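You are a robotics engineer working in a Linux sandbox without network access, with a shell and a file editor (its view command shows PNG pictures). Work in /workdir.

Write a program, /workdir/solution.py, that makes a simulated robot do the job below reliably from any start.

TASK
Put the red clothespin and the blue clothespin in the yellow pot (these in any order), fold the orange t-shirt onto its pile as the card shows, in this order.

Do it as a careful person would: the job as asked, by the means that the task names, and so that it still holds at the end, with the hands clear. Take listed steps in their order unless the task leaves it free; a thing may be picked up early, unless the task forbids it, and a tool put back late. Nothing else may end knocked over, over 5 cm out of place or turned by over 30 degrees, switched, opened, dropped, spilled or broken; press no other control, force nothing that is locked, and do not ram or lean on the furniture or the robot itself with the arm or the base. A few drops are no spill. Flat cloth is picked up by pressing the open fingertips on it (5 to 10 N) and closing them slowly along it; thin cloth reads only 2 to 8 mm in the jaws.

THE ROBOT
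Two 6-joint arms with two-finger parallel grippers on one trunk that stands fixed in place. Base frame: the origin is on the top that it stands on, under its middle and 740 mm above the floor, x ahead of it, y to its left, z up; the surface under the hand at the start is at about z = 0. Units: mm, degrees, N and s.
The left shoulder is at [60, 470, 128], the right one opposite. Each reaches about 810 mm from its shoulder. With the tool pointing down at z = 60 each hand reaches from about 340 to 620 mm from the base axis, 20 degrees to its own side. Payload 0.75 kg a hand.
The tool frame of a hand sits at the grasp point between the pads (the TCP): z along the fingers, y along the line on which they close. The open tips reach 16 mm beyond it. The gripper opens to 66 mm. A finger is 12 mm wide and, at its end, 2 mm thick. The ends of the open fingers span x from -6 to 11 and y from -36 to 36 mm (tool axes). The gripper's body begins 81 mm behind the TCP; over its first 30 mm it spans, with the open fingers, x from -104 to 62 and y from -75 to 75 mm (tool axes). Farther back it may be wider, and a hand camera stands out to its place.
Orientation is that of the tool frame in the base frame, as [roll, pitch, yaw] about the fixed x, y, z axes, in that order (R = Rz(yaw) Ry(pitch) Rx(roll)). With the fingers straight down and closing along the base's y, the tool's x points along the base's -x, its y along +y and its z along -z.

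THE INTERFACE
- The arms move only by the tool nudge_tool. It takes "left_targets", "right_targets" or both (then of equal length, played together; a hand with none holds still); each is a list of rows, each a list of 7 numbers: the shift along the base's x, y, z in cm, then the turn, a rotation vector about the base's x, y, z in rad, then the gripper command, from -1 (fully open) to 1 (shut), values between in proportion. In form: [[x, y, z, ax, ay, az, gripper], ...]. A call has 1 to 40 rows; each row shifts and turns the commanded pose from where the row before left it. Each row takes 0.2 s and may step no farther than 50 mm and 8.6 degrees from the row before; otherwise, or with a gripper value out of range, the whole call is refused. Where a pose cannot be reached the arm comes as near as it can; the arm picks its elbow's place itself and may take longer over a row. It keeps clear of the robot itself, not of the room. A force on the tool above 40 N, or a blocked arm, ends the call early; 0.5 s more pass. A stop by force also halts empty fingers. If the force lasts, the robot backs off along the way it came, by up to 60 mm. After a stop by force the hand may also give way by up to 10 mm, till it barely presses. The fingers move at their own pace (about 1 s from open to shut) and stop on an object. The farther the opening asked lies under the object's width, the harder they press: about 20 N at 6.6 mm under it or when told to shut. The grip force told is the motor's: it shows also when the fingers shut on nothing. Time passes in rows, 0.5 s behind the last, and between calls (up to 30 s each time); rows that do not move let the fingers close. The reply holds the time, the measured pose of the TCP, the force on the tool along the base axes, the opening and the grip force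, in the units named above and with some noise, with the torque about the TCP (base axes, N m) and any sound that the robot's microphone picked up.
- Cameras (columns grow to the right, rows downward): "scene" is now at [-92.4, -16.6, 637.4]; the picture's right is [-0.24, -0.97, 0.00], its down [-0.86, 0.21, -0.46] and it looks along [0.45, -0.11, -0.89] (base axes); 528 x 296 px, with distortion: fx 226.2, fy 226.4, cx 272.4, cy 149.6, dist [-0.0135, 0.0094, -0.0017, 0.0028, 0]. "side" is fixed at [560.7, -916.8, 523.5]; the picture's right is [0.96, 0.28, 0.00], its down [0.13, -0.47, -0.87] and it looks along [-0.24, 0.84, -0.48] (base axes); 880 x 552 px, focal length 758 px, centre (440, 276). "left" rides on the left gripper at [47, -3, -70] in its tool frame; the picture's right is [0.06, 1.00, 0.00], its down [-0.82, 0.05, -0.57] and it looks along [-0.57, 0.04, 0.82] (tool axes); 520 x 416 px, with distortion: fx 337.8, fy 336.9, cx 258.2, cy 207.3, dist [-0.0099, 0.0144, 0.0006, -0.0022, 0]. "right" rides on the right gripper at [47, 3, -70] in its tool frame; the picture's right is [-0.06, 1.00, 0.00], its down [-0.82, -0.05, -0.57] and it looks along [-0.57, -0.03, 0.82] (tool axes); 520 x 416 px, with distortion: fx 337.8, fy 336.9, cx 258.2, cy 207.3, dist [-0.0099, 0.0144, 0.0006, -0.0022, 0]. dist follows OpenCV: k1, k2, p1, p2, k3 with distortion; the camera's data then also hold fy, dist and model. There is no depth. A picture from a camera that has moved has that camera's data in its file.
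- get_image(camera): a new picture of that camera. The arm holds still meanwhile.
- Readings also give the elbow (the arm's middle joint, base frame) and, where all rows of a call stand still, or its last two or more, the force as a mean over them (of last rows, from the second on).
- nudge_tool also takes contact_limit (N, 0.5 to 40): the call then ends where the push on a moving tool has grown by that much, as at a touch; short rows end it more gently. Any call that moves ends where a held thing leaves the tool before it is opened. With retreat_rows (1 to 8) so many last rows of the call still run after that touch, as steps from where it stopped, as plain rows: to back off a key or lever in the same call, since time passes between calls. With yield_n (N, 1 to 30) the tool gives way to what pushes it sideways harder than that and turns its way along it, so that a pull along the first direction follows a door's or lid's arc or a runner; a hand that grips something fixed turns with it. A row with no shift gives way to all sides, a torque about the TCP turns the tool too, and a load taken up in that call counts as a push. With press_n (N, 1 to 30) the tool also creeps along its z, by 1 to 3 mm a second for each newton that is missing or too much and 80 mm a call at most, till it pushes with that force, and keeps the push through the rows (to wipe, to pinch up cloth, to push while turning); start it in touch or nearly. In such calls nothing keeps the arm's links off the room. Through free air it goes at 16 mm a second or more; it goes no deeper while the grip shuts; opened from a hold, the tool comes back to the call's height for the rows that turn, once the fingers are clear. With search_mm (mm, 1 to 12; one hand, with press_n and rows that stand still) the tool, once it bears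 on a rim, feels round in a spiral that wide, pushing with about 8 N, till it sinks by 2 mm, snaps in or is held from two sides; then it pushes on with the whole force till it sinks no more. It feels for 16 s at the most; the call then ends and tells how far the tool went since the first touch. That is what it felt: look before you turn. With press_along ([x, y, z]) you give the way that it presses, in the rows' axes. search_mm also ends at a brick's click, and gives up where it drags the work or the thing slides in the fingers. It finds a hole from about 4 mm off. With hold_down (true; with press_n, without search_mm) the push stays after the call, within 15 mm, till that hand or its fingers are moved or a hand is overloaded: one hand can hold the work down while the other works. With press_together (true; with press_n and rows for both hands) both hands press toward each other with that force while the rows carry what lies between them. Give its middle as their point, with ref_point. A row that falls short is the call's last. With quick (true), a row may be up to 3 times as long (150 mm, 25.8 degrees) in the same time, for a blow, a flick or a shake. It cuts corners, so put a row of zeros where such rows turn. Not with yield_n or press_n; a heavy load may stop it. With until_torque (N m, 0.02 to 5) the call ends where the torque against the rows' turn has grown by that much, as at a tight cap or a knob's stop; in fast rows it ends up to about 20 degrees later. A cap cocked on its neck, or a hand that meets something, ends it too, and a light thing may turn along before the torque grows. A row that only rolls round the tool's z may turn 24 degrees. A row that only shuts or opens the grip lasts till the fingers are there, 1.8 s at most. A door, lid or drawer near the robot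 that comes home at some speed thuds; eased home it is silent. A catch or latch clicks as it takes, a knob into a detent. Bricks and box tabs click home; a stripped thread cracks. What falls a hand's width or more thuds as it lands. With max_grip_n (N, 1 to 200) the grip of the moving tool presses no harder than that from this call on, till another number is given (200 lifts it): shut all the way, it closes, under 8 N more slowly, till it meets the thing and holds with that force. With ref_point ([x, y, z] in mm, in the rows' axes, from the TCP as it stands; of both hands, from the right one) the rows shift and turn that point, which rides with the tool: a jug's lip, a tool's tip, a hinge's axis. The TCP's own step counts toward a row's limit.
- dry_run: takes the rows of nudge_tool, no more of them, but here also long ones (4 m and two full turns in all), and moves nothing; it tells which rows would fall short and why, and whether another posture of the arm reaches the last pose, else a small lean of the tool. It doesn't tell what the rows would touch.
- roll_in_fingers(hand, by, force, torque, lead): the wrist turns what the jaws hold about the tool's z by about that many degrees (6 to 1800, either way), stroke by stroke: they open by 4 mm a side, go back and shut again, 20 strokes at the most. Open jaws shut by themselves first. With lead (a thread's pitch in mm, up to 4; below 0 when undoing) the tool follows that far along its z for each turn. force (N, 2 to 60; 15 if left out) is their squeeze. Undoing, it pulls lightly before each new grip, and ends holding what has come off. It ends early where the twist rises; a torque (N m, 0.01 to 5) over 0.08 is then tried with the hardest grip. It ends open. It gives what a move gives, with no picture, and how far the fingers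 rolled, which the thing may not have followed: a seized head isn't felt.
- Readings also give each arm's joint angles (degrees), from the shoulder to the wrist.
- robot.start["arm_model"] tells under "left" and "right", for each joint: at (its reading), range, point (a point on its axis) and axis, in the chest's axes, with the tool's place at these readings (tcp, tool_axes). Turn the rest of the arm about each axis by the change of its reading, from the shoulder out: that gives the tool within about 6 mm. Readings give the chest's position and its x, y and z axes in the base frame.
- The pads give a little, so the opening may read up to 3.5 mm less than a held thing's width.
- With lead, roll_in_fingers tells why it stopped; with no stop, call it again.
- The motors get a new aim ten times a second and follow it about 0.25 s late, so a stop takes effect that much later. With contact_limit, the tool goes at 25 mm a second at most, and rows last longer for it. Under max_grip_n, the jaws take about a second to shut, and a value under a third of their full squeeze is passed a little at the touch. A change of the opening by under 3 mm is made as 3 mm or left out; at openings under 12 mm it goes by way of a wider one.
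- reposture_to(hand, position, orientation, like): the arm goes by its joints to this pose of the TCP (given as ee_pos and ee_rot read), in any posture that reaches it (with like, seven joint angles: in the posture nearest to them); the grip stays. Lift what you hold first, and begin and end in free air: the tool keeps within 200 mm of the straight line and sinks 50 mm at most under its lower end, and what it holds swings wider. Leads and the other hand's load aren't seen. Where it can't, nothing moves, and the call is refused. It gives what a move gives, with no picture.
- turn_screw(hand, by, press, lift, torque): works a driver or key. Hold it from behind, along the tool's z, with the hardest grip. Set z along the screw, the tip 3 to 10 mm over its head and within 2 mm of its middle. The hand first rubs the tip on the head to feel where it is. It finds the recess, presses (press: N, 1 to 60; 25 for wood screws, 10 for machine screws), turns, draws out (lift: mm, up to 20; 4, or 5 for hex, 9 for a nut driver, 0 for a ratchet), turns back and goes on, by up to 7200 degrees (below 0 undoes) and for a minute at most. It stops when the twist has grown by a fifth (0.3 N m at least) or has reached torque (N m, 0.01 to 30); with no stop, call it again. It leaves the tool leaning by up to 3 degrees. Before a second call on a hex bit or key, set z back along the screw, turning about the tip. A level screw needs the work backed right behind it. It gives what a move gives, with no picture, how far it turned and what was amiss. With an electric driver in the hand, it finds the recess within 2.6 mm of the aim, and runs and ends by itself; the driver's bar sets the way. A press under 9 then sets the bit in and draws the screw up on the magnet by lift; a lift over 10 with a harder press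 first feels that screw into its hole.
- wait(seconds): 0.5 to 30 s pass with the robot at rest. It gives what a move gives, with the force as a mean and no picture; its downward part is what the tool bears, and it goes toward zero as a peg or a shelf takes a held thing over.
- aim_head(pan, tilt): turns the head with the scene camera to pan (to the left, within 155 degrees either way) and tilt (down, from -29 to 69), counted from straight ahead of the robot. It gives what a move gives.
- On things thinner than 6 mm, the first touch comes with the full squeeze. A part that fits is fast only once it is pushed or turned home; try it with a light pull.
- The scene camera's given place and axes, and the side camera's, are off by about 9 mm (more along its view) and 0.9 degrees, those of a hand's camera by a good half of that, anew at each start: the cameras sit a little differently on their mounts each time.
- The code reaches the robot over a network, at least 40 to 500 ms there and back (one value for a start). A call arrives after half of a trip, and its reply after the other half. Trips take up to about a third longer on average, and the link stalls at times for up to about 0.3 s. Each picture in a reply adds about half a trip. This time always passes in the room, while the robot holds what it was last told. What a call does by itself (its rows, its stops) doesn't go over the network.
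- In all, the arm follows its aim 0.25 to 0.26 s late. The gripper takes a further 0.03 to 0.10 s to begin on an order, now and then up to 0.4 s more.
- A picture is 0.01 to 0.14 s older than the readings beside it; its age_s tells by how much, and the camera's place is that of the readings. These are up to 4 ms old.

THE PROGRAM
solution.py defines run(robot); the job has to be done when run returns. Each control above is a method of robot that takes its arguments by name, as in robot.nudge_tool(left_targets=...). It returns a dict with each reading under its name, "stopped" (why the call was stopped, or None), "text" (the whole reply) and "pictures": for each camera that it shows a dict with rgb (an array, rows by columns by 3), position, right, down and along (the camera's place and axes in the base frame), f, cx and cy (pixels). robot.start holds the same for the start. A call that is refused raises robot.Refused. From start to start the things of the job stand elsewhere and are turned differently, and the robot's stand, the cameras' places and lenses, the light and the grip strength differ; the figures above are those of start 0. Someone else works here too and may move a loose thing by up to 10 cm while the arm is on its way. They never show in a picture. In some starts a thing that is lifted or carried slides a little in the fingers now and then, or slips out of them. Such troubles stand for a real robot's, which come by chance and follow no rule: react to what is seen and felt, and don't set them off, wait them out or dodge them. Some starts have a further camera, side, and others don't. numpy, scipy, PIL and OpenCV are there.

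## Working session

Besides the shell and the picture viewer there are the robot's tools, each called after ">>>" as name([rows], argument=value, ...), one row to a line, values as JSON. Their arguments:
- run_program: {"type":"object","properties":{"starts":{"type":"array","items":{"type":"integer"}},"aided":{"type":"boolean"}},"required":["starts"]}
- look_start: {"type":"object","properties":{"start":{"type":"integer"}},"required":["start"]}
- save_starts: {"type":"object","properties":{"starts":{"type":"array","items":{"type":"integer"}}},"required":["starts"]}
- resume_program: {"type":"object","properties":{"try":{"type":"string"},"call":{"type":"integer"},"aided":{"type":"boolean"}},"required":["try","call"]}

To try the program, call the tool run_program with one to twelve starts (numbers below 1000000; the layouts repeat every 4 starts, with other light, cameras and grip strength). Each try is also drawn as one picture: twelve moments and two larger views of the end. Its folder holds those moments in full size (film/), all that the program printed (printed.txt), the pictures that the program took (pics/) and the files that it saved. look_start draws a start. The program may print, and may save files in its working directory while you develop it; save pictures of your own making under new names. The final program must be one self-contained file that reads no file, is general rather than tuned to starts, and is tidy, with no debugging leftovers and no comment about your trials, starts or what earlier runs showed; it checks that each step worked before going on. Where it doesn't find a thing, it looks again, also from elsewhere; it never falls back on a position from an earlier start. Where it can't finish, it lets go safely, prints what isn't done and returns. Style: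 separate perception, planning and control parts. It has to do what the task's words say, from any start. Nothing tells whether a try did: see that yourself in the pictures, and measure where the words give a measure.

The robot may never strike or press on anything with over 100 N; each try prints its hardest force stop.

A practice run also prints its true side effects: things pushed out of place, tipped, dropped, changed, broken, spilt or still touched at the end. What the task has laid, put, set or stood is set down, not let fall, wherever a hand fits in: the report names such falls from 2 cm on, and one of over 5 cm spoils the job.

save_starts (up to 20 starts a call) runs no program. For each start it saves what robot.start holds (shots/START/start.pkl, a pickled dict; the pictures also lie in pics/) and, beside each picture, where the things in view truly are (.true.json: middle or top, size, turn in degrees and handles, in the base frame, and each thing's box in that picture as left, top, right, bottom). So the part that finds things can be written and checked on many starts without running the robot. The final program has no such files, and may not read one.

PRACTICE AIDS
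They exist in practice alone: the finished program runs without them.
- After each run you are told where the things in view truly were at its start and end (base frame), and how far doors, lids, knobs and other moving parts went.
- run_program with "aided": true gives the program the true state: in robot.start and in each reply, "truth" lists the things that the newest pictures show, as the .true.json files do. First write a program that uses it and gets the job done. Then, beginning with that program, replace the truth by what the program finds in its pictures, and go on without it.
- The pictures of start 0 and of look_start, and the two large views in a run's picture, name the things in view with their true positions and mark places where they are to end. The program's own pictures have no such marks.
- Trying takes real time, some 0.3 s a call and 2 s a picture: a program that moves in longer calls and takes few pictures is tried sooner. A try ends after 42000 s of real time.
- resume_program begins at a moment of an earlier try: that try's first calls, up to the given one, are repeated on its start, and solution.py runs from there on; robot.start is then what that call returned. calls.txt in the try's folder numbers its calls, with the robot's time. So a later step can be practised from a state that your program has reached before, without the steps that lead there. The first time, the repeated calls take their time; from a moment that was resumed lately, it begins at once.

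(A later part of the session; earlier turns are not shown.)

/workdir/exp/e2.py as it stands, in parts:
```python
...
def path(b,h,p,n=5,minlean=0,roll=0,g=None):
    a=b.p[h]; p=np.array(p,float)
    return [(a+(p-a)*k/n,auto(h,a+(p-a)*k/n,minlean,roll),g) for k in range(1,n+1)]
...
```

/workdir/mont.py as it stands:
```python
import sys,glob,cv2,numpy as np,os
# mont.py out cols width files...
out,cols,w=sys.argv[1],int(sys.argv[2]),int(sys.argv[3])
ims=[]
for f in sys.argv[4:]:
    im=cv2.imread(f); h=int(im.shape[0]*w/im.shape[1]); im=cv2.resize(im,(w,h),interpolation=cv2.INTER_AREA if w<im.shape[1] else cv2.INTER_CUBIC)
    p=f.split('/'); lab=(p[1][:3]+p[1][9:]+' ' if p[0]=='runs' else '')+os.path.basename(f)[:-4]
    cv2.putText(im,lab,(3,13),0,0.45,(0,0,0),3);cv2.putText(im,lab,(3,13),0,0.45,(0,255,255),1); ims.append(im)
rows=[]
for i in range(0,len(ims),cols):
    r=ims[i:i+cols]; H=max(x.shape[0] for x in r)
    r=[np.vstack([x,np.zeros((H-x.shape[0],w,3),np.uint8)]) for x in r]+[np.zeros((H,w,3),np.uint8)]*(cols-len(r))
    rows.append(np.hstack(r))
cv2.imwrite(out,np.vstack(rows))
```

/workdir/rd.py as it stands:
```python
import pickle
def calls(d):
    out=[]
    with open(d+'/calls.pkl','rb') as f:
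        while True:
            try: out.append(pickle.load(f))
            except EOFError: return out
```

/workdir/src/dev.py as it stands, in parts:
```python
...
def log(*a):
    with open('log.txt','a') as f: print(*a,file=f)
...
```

View /workdir/tmp/a.png

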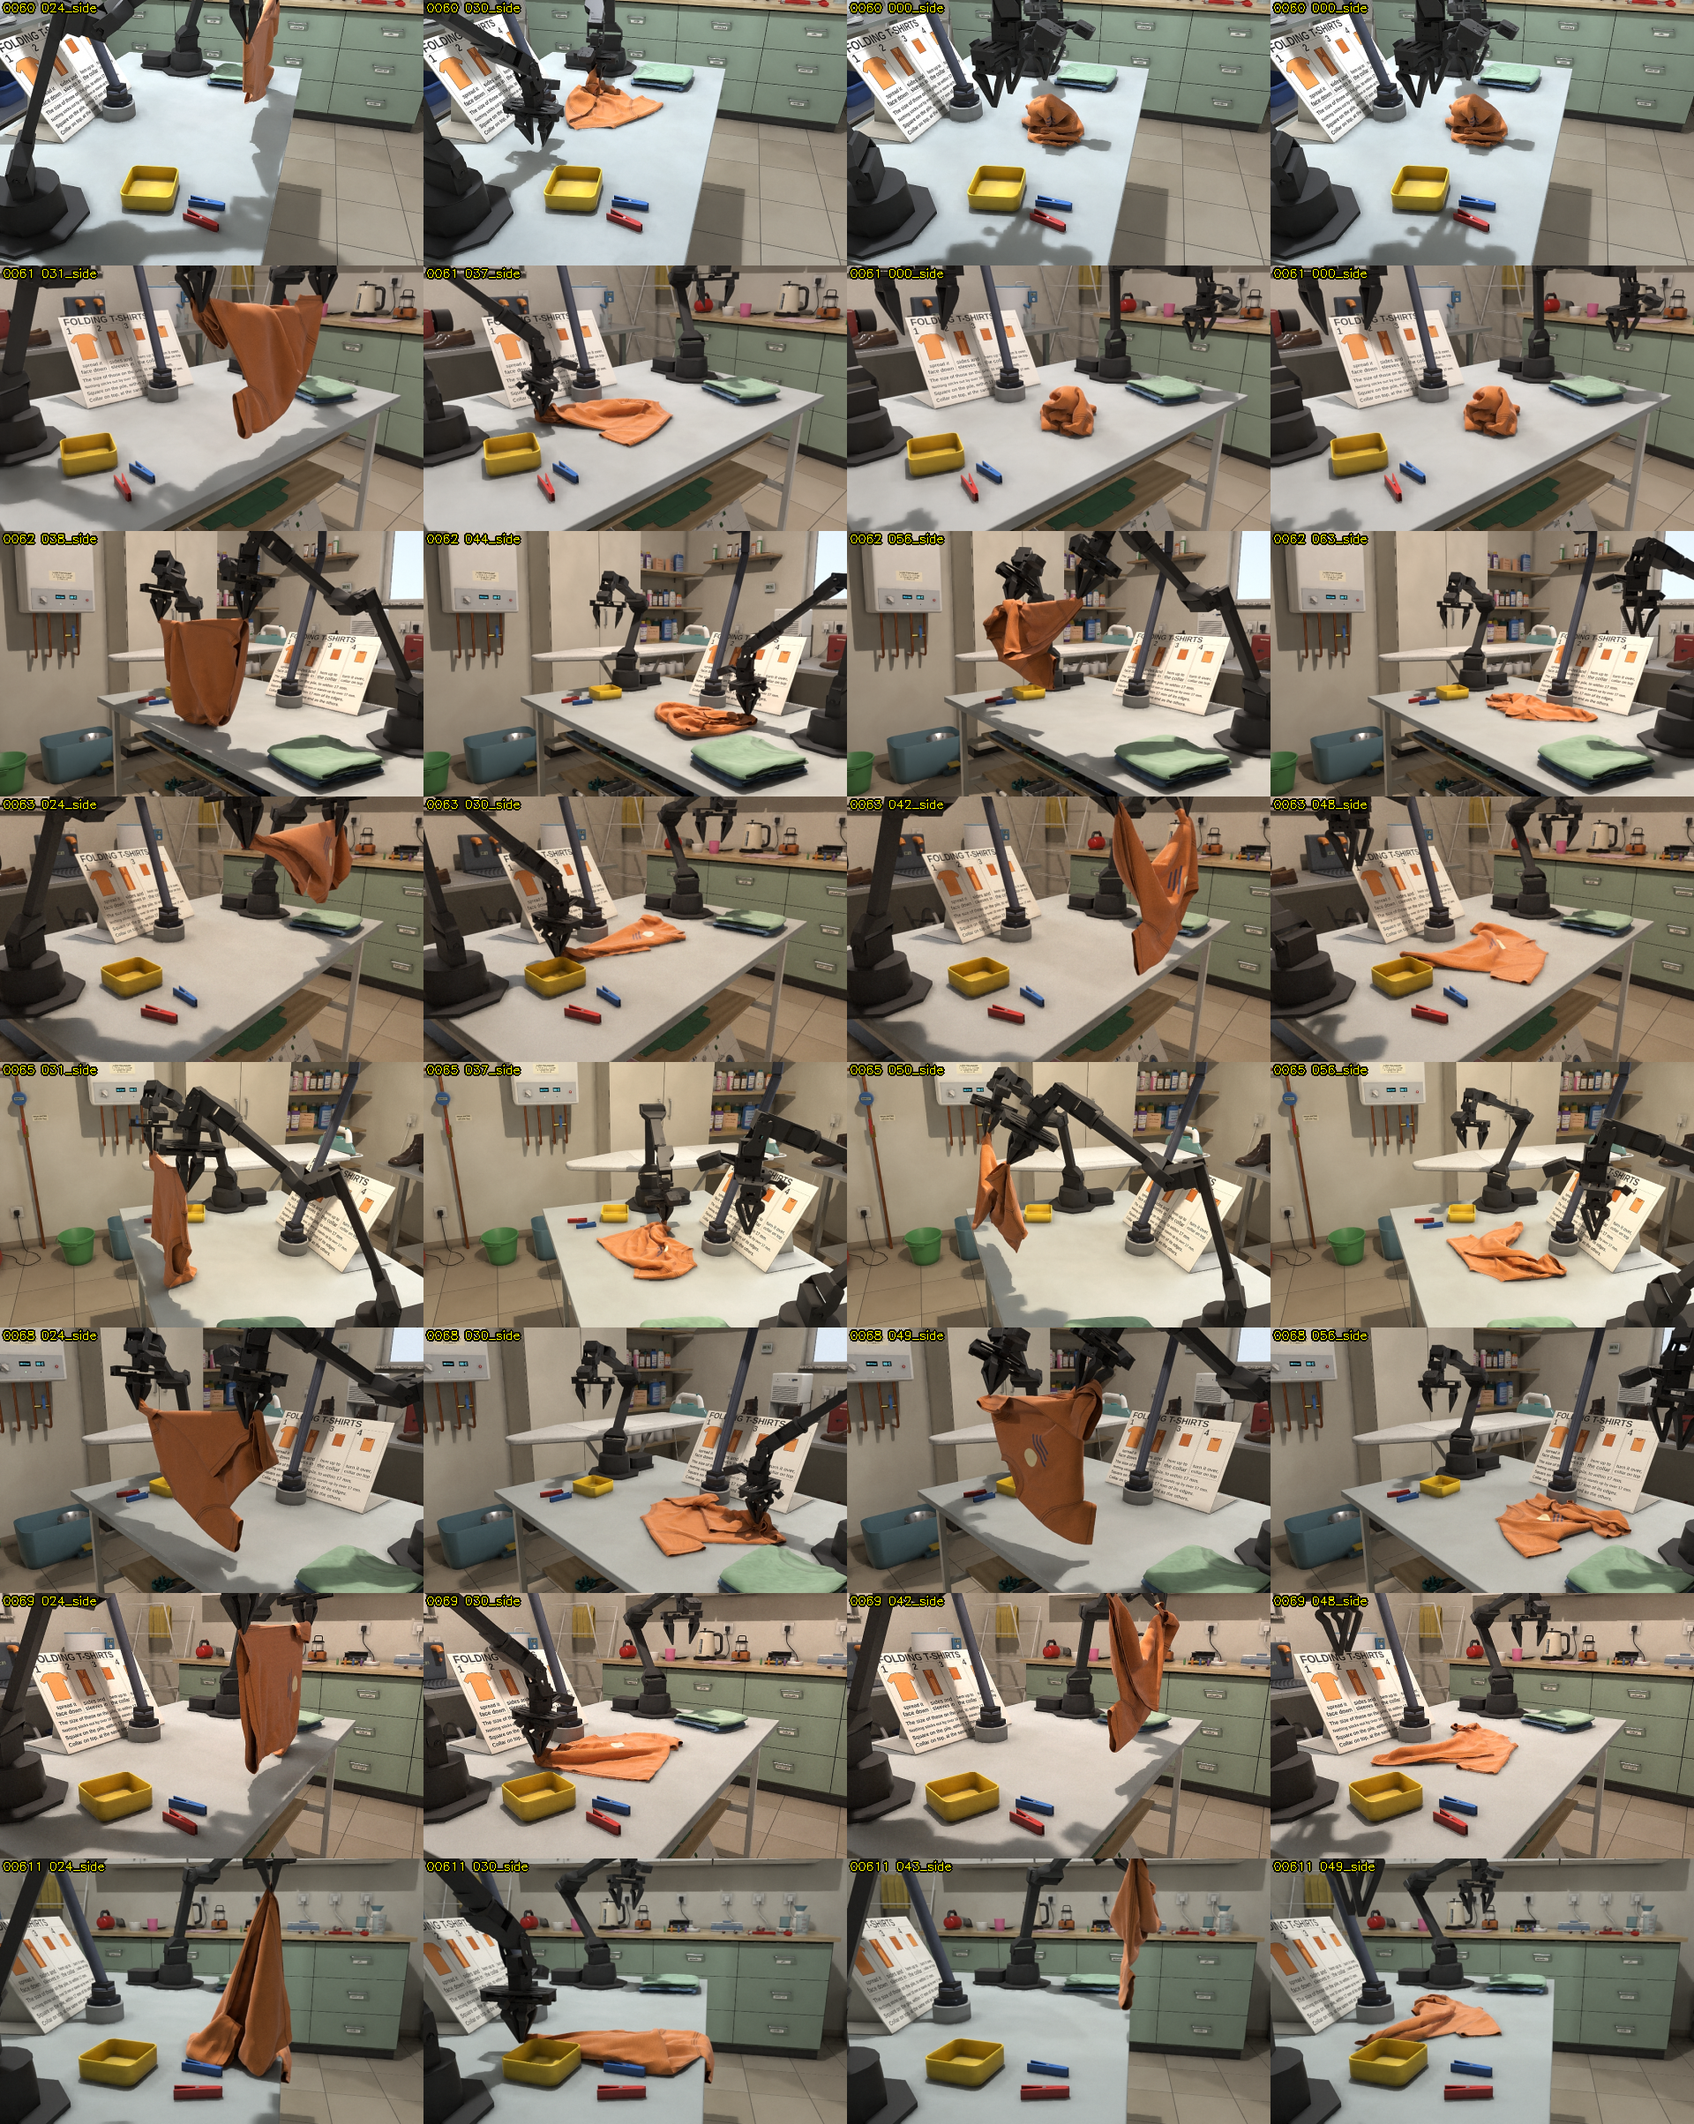

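```bash
cd /workdir && for s in 0 1 3 5 8 9 11; do echo == $s; sed -n '1,/^spread/p' runs/006_start$s/log.txt | grep -A1 -E '^(hang|air|spread)' | grep -v '^--' | sed -e 's/e\[[^]]*\] F\[[^]]*\] //g' -e 's/ t=.*real=[0-9]*//' | cut -c1-130; done; F=""; for s in 0 1 3 8 9 11; do d=runs/006_start$s/pics; F="$F $(ls $d/*_scene.png | sed -n '3p;5p;6p;7p')"; done; python3 mont.py tmp/a.png 4 480 $F
```

```text
== 0
air #10 | l [317  18 561] g8.3 | r [388   4 360] g2.2
hang #11 | l [282 198 336] g65.9 | r [312 -54 578] g2.2
   truth [[314, -76, 266], [305, -38, 113], [309, -81, 177], [312, -61, 560], [300, -138, 418]] 0.12 607.0
air #17 | l [312 -83 270] g4.7 | r [311 -54 579] g2.2
W 440.0 hem hand left 0
spread #18 | l [433 205 342] g4.3 | r [ 432 -204  336] g2.2
== 1
air #10 | l [318  18 555] g6.4 | r [312 -66 282] g4.2
hang #11 | l [283 198 330] g66.0 | r [305 -58 584] g4.2
   truth [[305, -76, 571], [307, -36, 581], [275, -29, 262], [270, -66, 312], [363, -10, 225]] 0.1 615.0
air #17 | l [280 -37 269] g0.0 | r [305 -57 585] g4.2
   truth [[305, -76, 572], [307, -36, 582], [270, -28, 263], [275, -66, 312], [358, -12, 225]] 0.1 615.0
air #24 | l [275 -40 286] g2.2 | r [305 -57 585] g4.2
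W 440.0 hem hand right 1
spread #25 | l [436 210 336] g2.2 | r [ 434 -210  336] g4.2
== 3
air #10 | l [316  16 560] g5.1 | r [289  16 213] g1.9
hang #11 | l [282 197 336] g65.9 | r [304 -52 582] g1.9
   truth [[283, -108, 332], [303, -58, 587], [287, -46, 258], [291, 70, 111], [402, -76, 165]] 0.13 604.0
air #17 | l [301 -54 266] g3.5 | r [305 -53 582] g1.9
W 440.0 hem hand right 1
spread #18 | l [434 207 343] g3.5 | r [ 431 -208  336] g1.9
== 5
air #10 | l [315  15 562] g7.2 | r [340 -70 257] g2.4
hang #11 | l [280 199 335] g66.0 | r [306 -57 586] g2.4
   truth [[309, -53, 570], [363, -13, 326], [333, -68, 137], [280, 18, 307], [282, -44, 197]] 0.09 608.0
air #17 | l [278   0 308] g0.0 | r [306 -57 586] g2.4
   truth [[310, -53, 570], [345, 5, 325], [312, -50, 134], [265, 19, 302], [260, -39, 198]] 0.1 607.0
air #24 | l [277 -15 314] g2.4 | r [306 -57 586] g2.4
W 440.0 hem hand right 0
spread #25 | l [432 201 344] g2.4 | r [ 434 -202  337] g2.4
== 8
air #10 | l [316  19 552] g10.1 | r [391 -38 382] g2.2
hang #11 | l [281 197 331] g65.8 | r [311 -55 579] g2.2
   truth [[300, -92, 269], [244, -14, 113], [298, -130, 176], [312, -76, 566], [327, -112, 420]] 0.12 611.0
air #17 | l [ 291 -103  276] g6.0 | r [311 -55 579] g2.2
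W 440.0 hem hand left 0
spread #18 | l [437 211 334] g3.4 | r [ 438 -210  332] g2.2
== 9
air #10 | l [317  18 557] g7.4 | r [339 -72 256] g2.2
hang #11 | l [282 201 330] g65.5 | r [305 -57 583] g2.2
   truth [[305, -47, 572], [338, -55, 313], [292, -69, 130], [379, -12, 300], [333, 17, 211]] 0.12 606.0
air #17 | l [366 -15 308] g3.0 | r [305 -57 584] g2.2
W 440.0 hem hand right 0
spread #18 | l [430 204 338] g2.6 | r [ 432 -206  335] g2.2
== 11
air #10 | l [316  17 554] g4.6 | r [298  44 225] g1.9
hang #11 | l [284 199 330] g65.9 | r [304 -55 585] g1.9
   truth [[303, -44, 590], [273, -140, 610], [386, -82, 515], [268, -84, 541], [297, -193, 663]] 0.18 707.0
air #17 | l [285 -74 554] g65.9 | r [309 -60 590] g1.9
W 440.0 hem hand right 0
spread #18 | l [428 221 341] g0.0 | r [ 443 -220  339] g1.9
```

View /workdir/tmp/a.png

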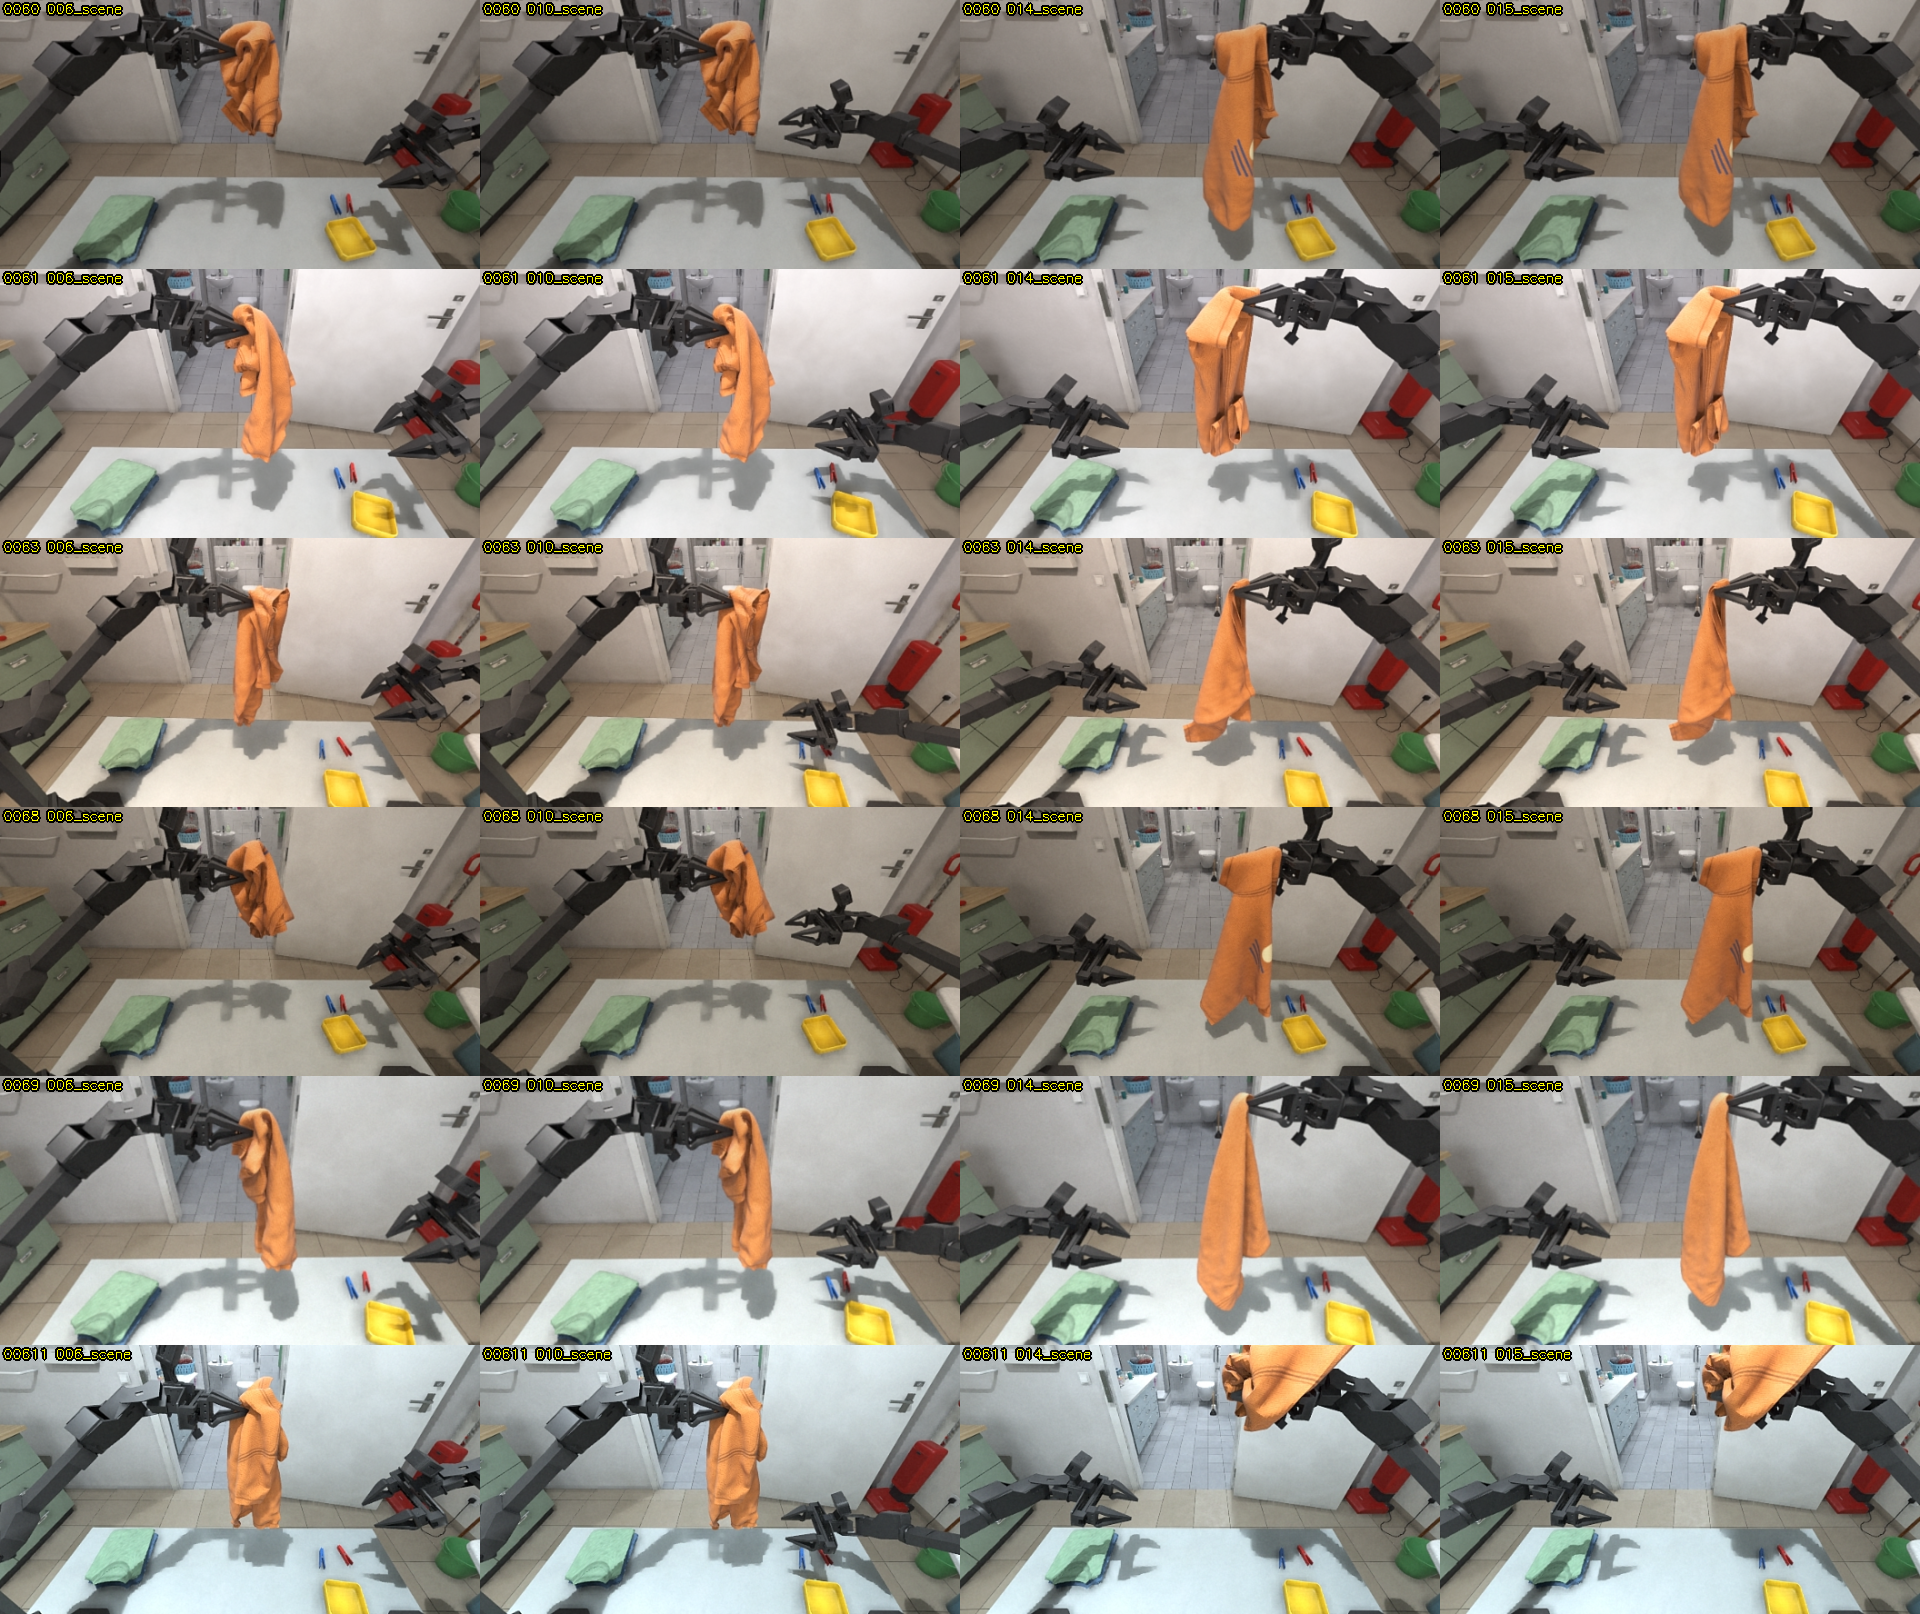

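```bash
cd /workdir && python3 - <<'E'
import rd,glob,re,os
F=[];G=[]
for s in range(12):
    d=f'runs/006_start{s}'
    sc=sorted(glob.glob(d+'/pics/*_scene.png')); sd=sorted(glob.glob(d+'/pics/*_side.png'))
    n=lambda f:int(os.path.basename(f)[:3])
    a=[f for f in sc if n(f)+1 in (n(sd[1]),n(sd[2]))]
    if s<10 and s!=7 and s!=4: F+=a
    L=[l for l in open(d+'/log.txt') if l.startswith(('over','pressed','pinched','raised'))]
    for l in L[:4]: print(s,re.sub(r' t=.*real=\d+','',l.strip())[:150]) if l.startswith(('over','pinched')) else 0
    h=[f for f in sorted(glob.glob(d+'/pics/*_left.png')+glob.glob(d+'/pics/*_right.png')) if n(f)>n(sd[2])][:2]
    G+=h
os.system('python3 mont.py tmp/a.png 4 480 '+' '.join(F)); os.system('python3 mont.py tmp/b.png 6 320 '+' '.join(G))
E
```

```text
0 over (10, 50, 0) #27 | l [100 223  46] e[ 0  3 12] F[ 1 -1  3] g4.3 | r [337 153  27] e[ -1 -15  -7] F[1 2 7] g50.0
0 pinched #30 | l [100 223  45] e[ 0  3 11] F[ 1 -2  1] g4.3 | r [337 164  20] e[0 0 0] F[ -6 -14   9] g0.0
0 over (13, 40, 90) #32 | l [100 224  45] e[ 0  4 11] F[ 1 -2  1] g4.3 | r [342 163  28] e[ 7 -5 -6] F[ 0 -1  6] g40.0
1 over (10, 50, 0) #34 | l [ 367 -122   29] e[ 2  6 -5] F[-8 17  2] g49.9 | r [ 101 -220   36] e[1 0 2] F[0 0 2] g4.2
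1 pinched #37 | l [ 368 -137   20] e[0 0 0] F[-5  8  9] g0.0 | r [ 101 -221   35] e[ 1 -1  1] F[ 1 -1  2] g4.2
1 over (13, 40, 90) #39 | l [ 365 -123   26] e[ 4  4 -8] F[-3  6  5] g39.8 | r [ 101 -221   35] e[ 1 -1  1] F[ 1 -1  1] g4.2
2 over (10, 50, 0) #41 | l [ 99 222  44] e[-1  2 10] F[ 1 -2  2] g2.5 | r [249  30  34] e[ 4 -1  0] F[1 0 2] g49.9
2 pinched #44 | l [ 98 222  44] e[-2  2 10] F[ 0 -1  1] g2.5 | r [248  34  21] e[0 0 0] F[ 2  7 11] g8.4
3 over (10, 50, 0) #27 | l [ 40 226  46] e[ 3  2 12] F[-1 -2  2] g49.6 | r [ 100 -224   36] e[ 0 -4  2] F[1 0 2] g1.9
3 pinched #30 | l [ 39 223  20] e[0 0 0] F[ 0  0 11] g4.8 | r [ 100 -224   36] e[ 0 -4  2] F[1 0 1] g1.9
4 over (10, 50, 0) #34 | l [101 221  40] e[1 1 6] F[0 0 2] g3.5 | r [356  86  31] e[ 3 -3 -3] F[1 2 3] g49.7
4 pinched #37 | l [101 222  40] e[1 2 6] F[ 0 -1  2] g3.5 | r [354  96  20] e[0 0 0] F[ -9 -14   9] g2.8
5 over (13, 40, 90) #34 | l [310  71  43] e[1 5 9] F[ 0 -1  3] g40.0 | r [ 102 -221   37] e[ 2 -1  3] F[0 0 3] g2.4
5 pinched #37 | l [310  69  20] e[0 0 0] F[-2  3  8] g2.4 | r [ 102 -222   36] e[ 2 -2  2] F[ 0 -1  1] g2.4
6 over (13, 40, 90) #34 | l [ 99 222  45] e[-1  2 11] F[2 0 1] g2.6 | r [323 209  32] e[ 1 -6 -2] F[ -5 -15   5] g39.2
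6 pinched #37 | l [ 99 222  44] e[-1  2 10] F[ 0 -1  0] g2.6 | r [328 222  39] e[0 0 0] F[-14 -37   9] g0.0
6 over (26, 36, 0) #39 | l [ 99 222  44] e[-1  2 10] F[-1  0  1] g2.6 | r [312 212  44] e[ 2  0 10] F[2 3 2] g35.9
7 over (13, 40, 90) #27 | l [116 230  48] e[ 0  1 14] F[ 0 -1  2] g40.0 | r [ 100 -222   38] e[ 0 -2  4] F[1 0 2] g1.9
7 pinched #30 | l [116 227  22] e[0 0 0] F[-2 -1  8] g9.0 | r [ 100 -223   37] e[ 0 -3  3] F[0 0 1] g1.9
8 over (26, 36, 0) #27 | l [102 221  36] e[2 1 2] F[ 0 -1  3] g3.4 | r [356 141  25] e[-3 -2 -9] F[ -8 -18   2] g36.0
8 pinched #30 | l [102 221  36] e[2 1 2] F[0 0 1] g3.4 | r [361 159  20] e[0 0 0] F[ 0 -1 10] g0.0
8 over (10, 50, 0) #32 | l [102 221  36] e[2 1 2] F[1 1 2] g3.4 | r [379 144  28] e[ 5 -3 -6] F[-2 -6  6] g49.9
9 over (26, 36, 0) #27 | l [317 102  38] e[2 2 4] F[0 0 3] g35.5 | r [ 100 -221   37] e[ 0 -1  3] F[ 0 -1  1] g2.2
9 pinched #30 | l [317  99  21] e[0 0 0] F[-2  2 10] g4.1 | r [ 100 -221   37] e[ 0 -1  3] F[1 0 1] g2.2
10 over (13, 40, 90) #34 | l [100 221  39] e[0 1 5] F[0 0 2] g3.6 | r [266 259  29] e[ 6 -4 -5] F[1 2 5] g39.6
10 pinched #37 | l [100 222  39] e[0 2 5] F[0 0 0] g3.6 | r [265 270  23] e[0 0 0] F[-2 -6  4] g2.4
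11 over (10, 50, 0) #27 | l [ 461 -104   32] e[-14   7  -2] F[0 1 2] g50.0 | r [ 102 -224   38] e[ 2 -4  4] F[0 1 2] g1.9
11 pinched #30 | l [ 472 -131   15] e[0 0 0] F[-2  4  9] g3.8 | r [ 102 -225   37] e[ 2 -5  3] F[1 0 1] g1.9
```

View /workdir/tmp/a.png

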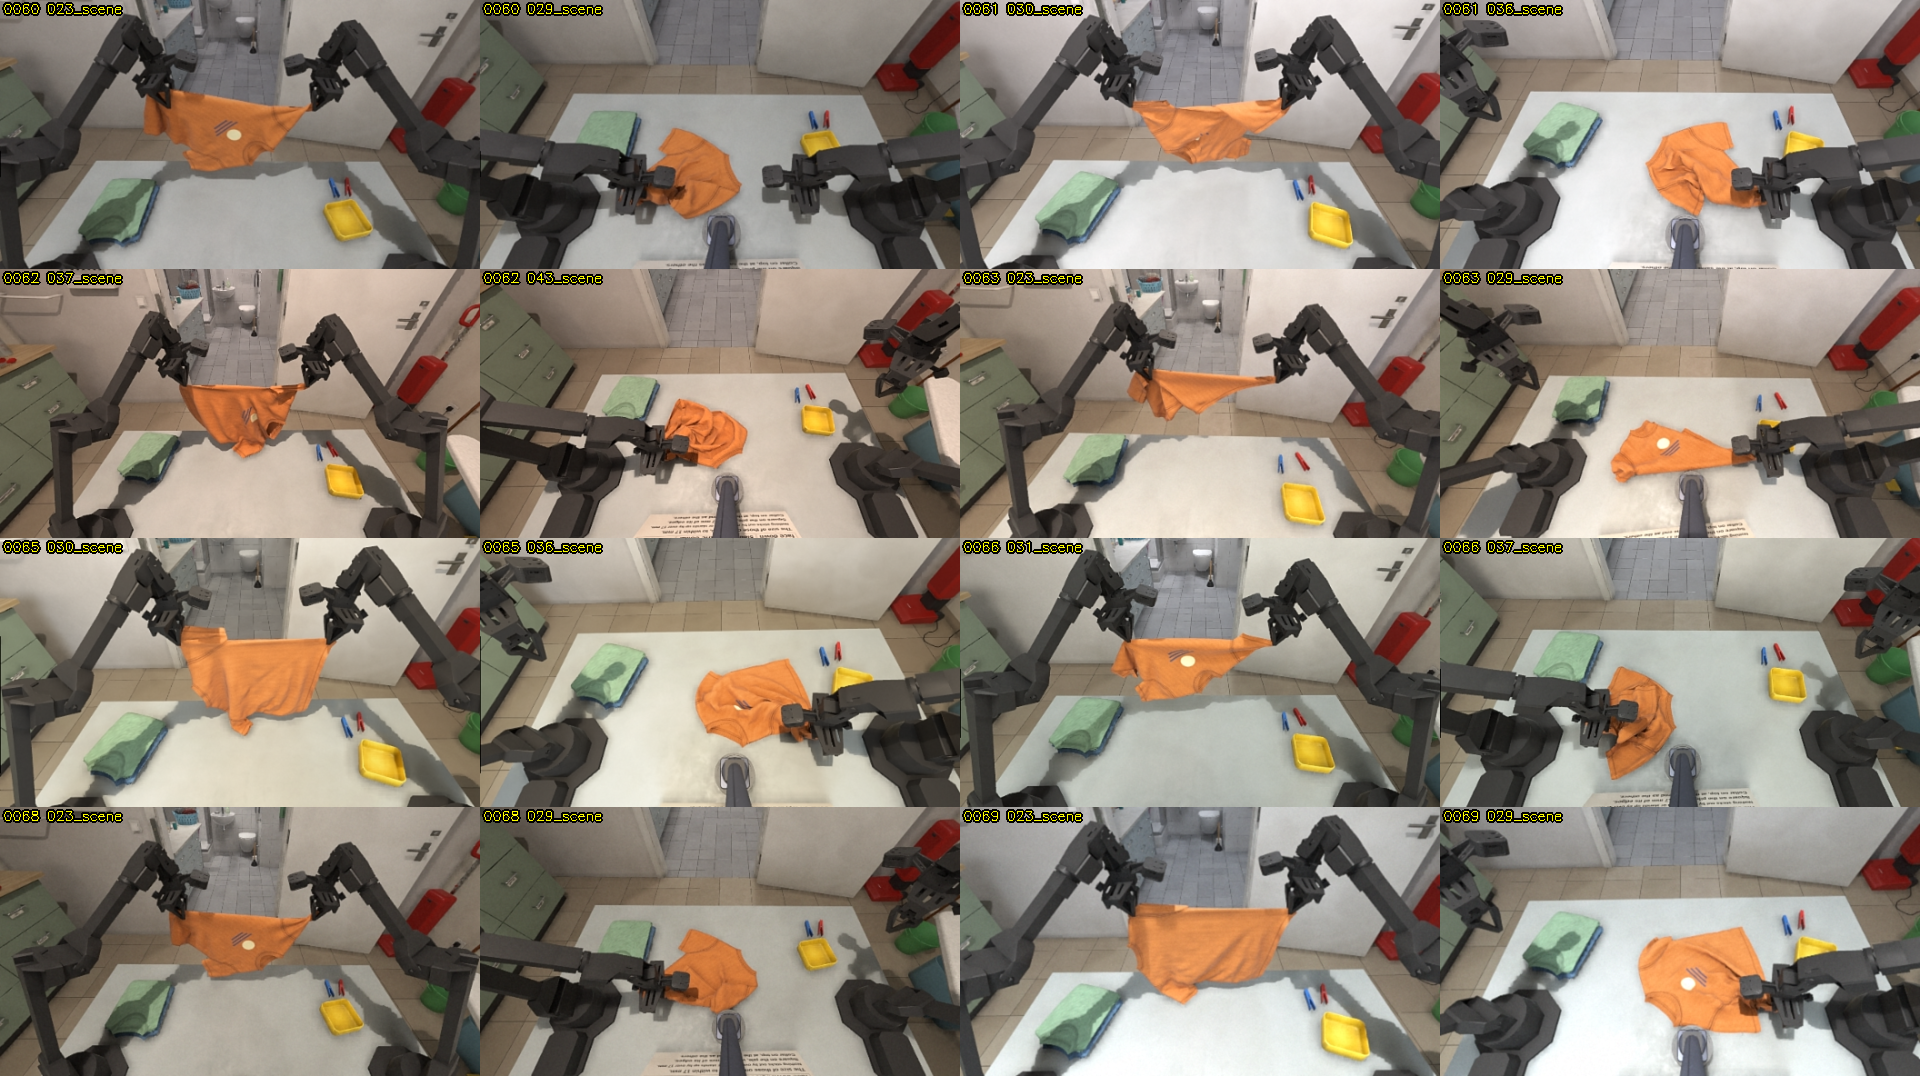

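View /workdir/tmp/b.png

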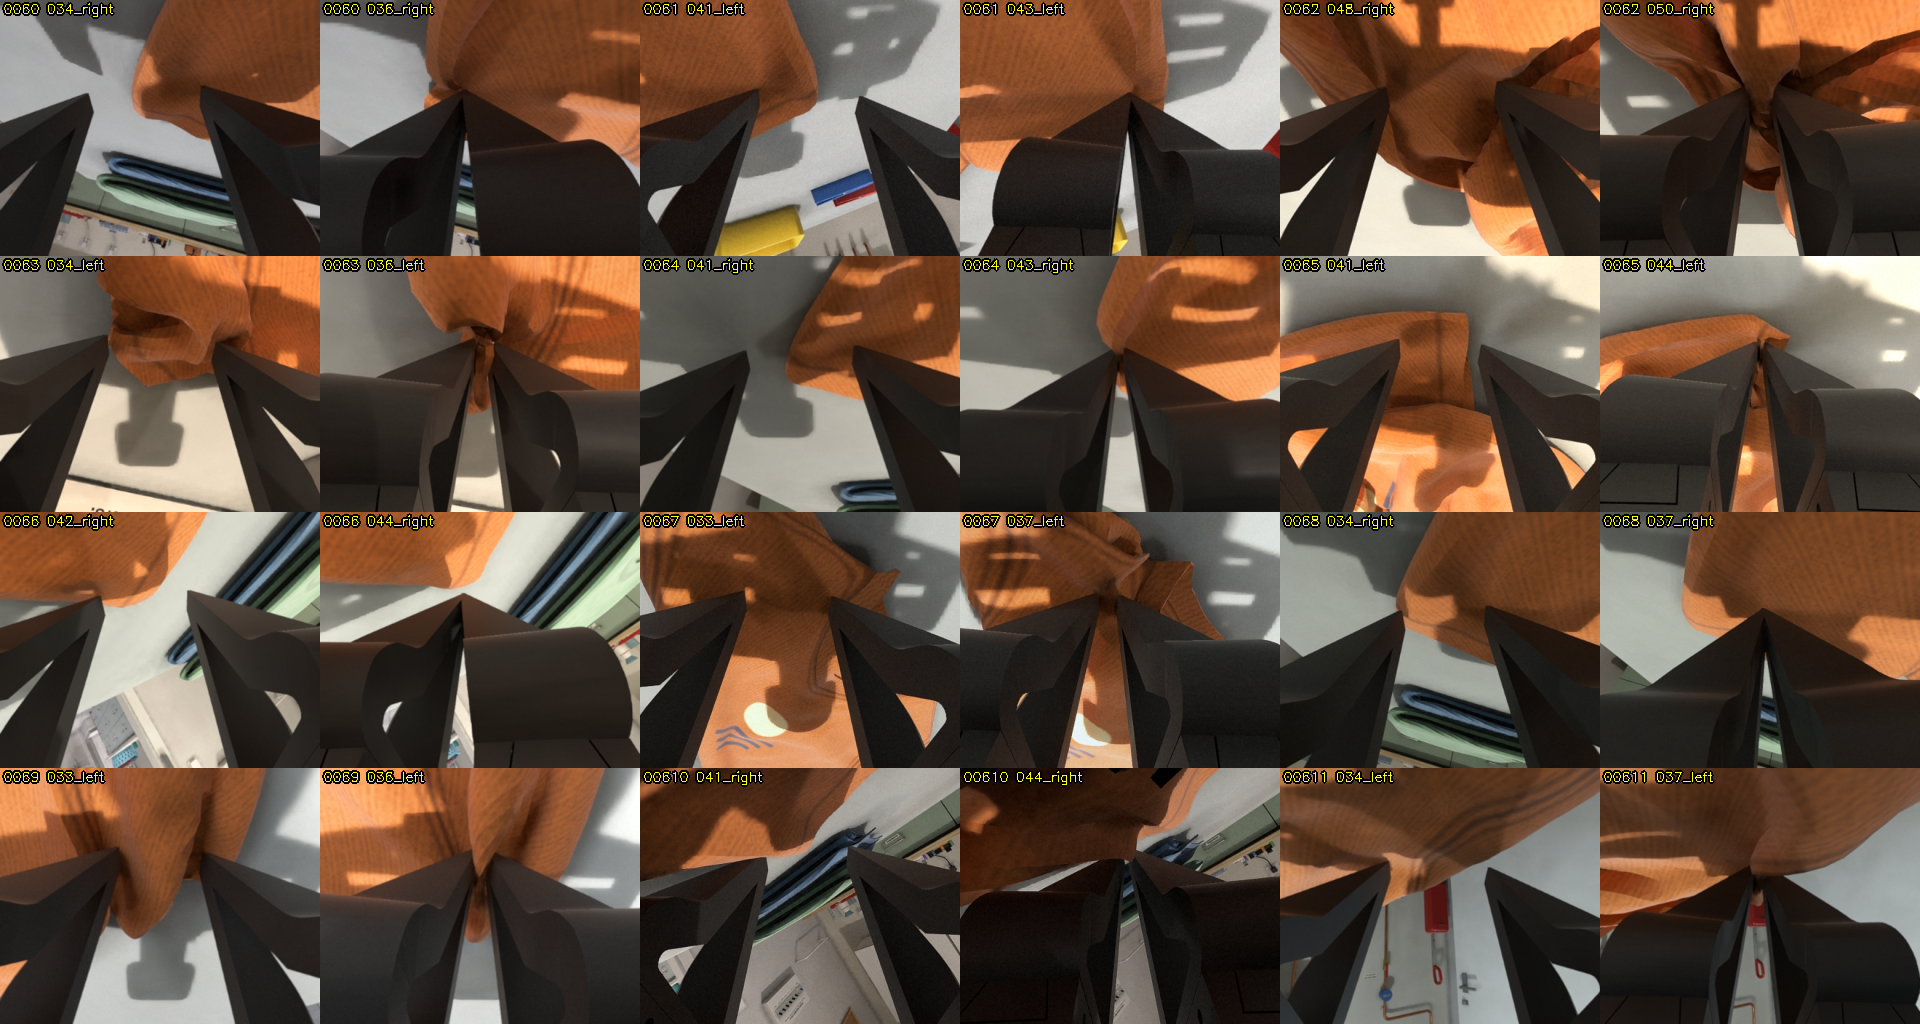

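```bash
cd /workdir && python3 - <<'E'
import rd,numpy as np
for s in (9,):
    c=rd.calls(f'runs/006_start{s}'); t0=0;r0=0
    for n,rt,name,kw,r,aims in c:
        t=r.get('time_s')
        rows=max([len(v) for k,v in kw.items() if 'targets' in k]+[0])
        if t is None: print('   ',n,name,kw.get('camera'),'real %.0f'%(rt-r0),end=''); r0=rt; continue
        print('\n',n,name[:5],rows,'q' if kw.get('quick') else '','p' if kw.get('press_n') else '','sim %.1f (rows %.1f) real %.0f'%(t-t0,rows*.2,rt-r0),end=''); t0=t;r0=rt
print(); print(c[-1][4].keys()); print(c[-1][4]['text'][:900])
E
cat runs/006_start9/calls.txt | head -12
```

```text
 1 aim_h 0   sim 1.5 (rows 0.0) real 4    2 get_image scene real 2
 3 nudge 16   sim 9.3 (rows 3.2) real 269
 4 nudge 13   sim 3.3 (rows 2.6) real 122    5 get_image scene real 6    6 get_image scene real 13
 7 nudge 3 q  sim 1.8 (rows 0.6) real 35    8 get_image right real 6    9 get_image scene real 6
 10 nudge 4   sim 3.1 (rows 0.8) real 85
 11 nudge 14   sim 4.3 (rows 2.8) real 125    12 get_image scene real 5    13 get_image scene real 6
 14 nudge 3 q  sim 1.7 (rows 0.6) real 34    15 get_image left real 5    16 get_image scene real 5
 17 nudge 5   sim 7.3 (rows 1.0) real 213
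 18 nudge 11 q  sim 2.9 (rows 2.2) real 91
 19 aim_h 0   sim 1.2 (rows 0.0) real 35    20 get_image scene real 6    21 get_image side real 7
 22 nudge 15   sim 4.1 (rows 3.0) real 116
 23 aim_h 0   sim 1.3 (rows 0.0) real 36
 24 nudge 9 q  sim 3.2 (rows 1.8) real 86    25 get_image scene real 6    26 get_image side real 7
 27 nudge 11 q  sim 3.4 (rows 2.2) real 78
 28 nudge 5  p sim 1.6 (rows 1.0) real 52    29 get_image left real 6
 30 nudge 4  p sim 2.5 (rows 0.8) real 76    31 get_image left real 8
 32 nudge 12   sim 3.2 (rows 2.4) real 132
 33 nudge 10 q  sim 2.8 (rows 2.0) real 81
 34 aim_h 0   sim 1.3 (rows 0.0) real 36    35 get_image scene real 4    36 get_image side real 7
 37 nudge 18   sim 4.8 (rows 3.6) real 135
 38 aim_h 0   sim 1.3 (rows 0.0) real 50
 39 nudge 11 q  sim 3.3 (rows 2.2) real 63    40 get_image scene real 1    41 get_image side real 2
 42 nudge 6 q  sim 2.3 (rows 1.2) real 5    43 get_image left real 1
 44 nudge 6 q  sim 2.1 (rows 1.2) real 5
 45 nudge 6 q  sim 1.8 (rows 1.2) real 5    46 get_image right real 2
 47 nudge 6 q  sim 2.1 (rows 1.2) real 5
dict_keys(['stopped', 'text', 'time_s', 'left_ee_pos', 'left_ee_rot', 'left_ft_force', 'left_ft_torque', 'left_finger_gap', 'left_gripper_force', 'left_joint angles', 'left_elbow', 'right_ee_pos', 'right_ee_rot', 'right_ft_force', 'right_ft_torque', 'right_finger_gap', 'right_gripper_force', 'right_joint angles', 'right_elbow', "right joints allow a turn about the tool's z of", 'chest position', 'chest axes', 'head pan, tilt', 'truth'])
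time_s: 77.5
left_ee_pos: [200.8, 400.4, 296.4]
left_ee_rot: [179.9, -0.5, 140.1]
left_ft_force: [2.3, -0.3, 3.1]
left_ft_torque: [-0.04, -0.06, -0.03]
left_finger_gap: 65.9
left_gripper_force: 0.1
left_joint angles: [26.4, -35.8, 0.0, 108.4, -0.2, 108.0, -13.5]
left_elbow: [-54.1, 527.0, 405.9]
right_ee_pos: [202.2, -398.5, 302.9]
right_ee_rot: [179.5, 0.4, -139.8]
right_ft_force: [2.8, 3.0, 3.6]
right_ft_torque: [0.12, -0.02, -0.08]
right_finger_gap: 65.9
right_gripper_force: 0.1
right_joint angles: [25.9, -35.5, 0.0, 106.9, 0.6, 108.4, -14.2]
right_elbow: [-53.0, -524.9, 407.1]
right joints allow a turn about the tool's z of: [190.0, -160.0]
chest position: [-0.0, 0.0, 128.2]
chest axes: [[1.0, 0.0, 0.0], [0.0, 1.0, 0.0], [0.0, 0.0, 1.0]]
head pan, tilt: [0.0, 58.0]
1 1.5 s aim_head
2 1.6 s get_image
3 10.8 s nudge_tool
4 14.1 s nudge_tool
5 14.2 s get_image
6 14.5 s get_image
7 15.9 s nudge_tool
8 16.0 s get_image
9 16.2 s get_image
10 19.0 s nudge_tool
11 23.3 s nudge_tool
12 23.4 s get_image
```

```bash
cd /workdir && python3 mont.py tmp/a.png 2 900 runs/006_start9/pics/023_scene.png runs/006_start9/pics/029_scene.png runs/006_start5/pics/030_scene.png runs/006_start8/pics/023_scene.png runs/006_start8/pics/049_side.png runs/006_start9/pics/030_side.png; grep -A1 -E '^(spread|free)' runs/006_start9/log.txt | head -5 | cut -c1-150;  grep -A1 -E '^(spread|free)' runs/006_start5/log.txt | head -5 | cut -c1-150;  grep -A1 -E '^(spread|free)' runs/006_start8/log.txt | head -5 | cut -c1-150
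```

```text
spread #18 t=35.2 real=1029 | l [430 204 338] e[-10 -16  -2] F[-11   2 -11] g2.6 | r [ 432 -206  335] e[-8 14 -5] F[-11  -1 -10] g2.2
   truth [[434, -222, 319], [438, -166, 34], [401, 102, 1], [453, 162, 306], [410, 220, 196]] 0.14 356.0
--
free #24 t=45.0 real=1316 | l [197 400 299] e[-3  0 -1] F[-2  1 -5] g65.9 | r [ 100 -220   38] e[0 0 4] F[0 1 2] g2.2
   truth [[95, -237, 23], [374, -177, 2], [331, 120, 3], [37, -170, 2], [98, 84, 2]] 0.71 43.0
spread #25 t=40.1 real=1149 | l [432 201 344] e[ -8 -19   4] F[-11   0 -11] g2.4 | r [ 434 -202  337] e[-6 18 -3] F[-12   0 -10] g2.4
   truth [[440, -224, 327], [443, -181, 35], [407, 12, 1], [432, 178, 375], [425, 167, 136]] 0.13 383.0
--
free #31 t=50.1 real=1443 | l [197 400 305] e[-3  0  5] F[-3  1 -6] g66.0 | r [ 102 -221   37] e[ 2 -1  3] F[0 0 2] g2.4
   truth [[101, -242, 27], [369, -200, 4], [316, 77, 1], [84, -187, 13], [102, 23, 3]] 0.56 50.0
spread #18 t=33.6 real=1113 | l [437 211 334] e[-3 -9 -6] F[-13   5 -10] g3.4 | r [ 438 -210  332] e[-2 10 -8] F[-12  -4 -10] g2.2
   truth [[447, 119, 200], [453, 264, 246], [413, 149, 22], [438, -217, 353], [431, -86, 129]] 0.14 359.0
--
free #24 t=44.5 real=1512 | l [102 220  37] e[2 0 3] F[ 1 -1  3] g3.4 | r [ 200 -400  299] e[ 0  0 -1] F[-3  0 -6] g66.0
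   truth [[216, 148, 15], [137, 298, 22], [384, 149, 4], [121, 14, 20], [234, -67, 2]] 0.57 62.0
```

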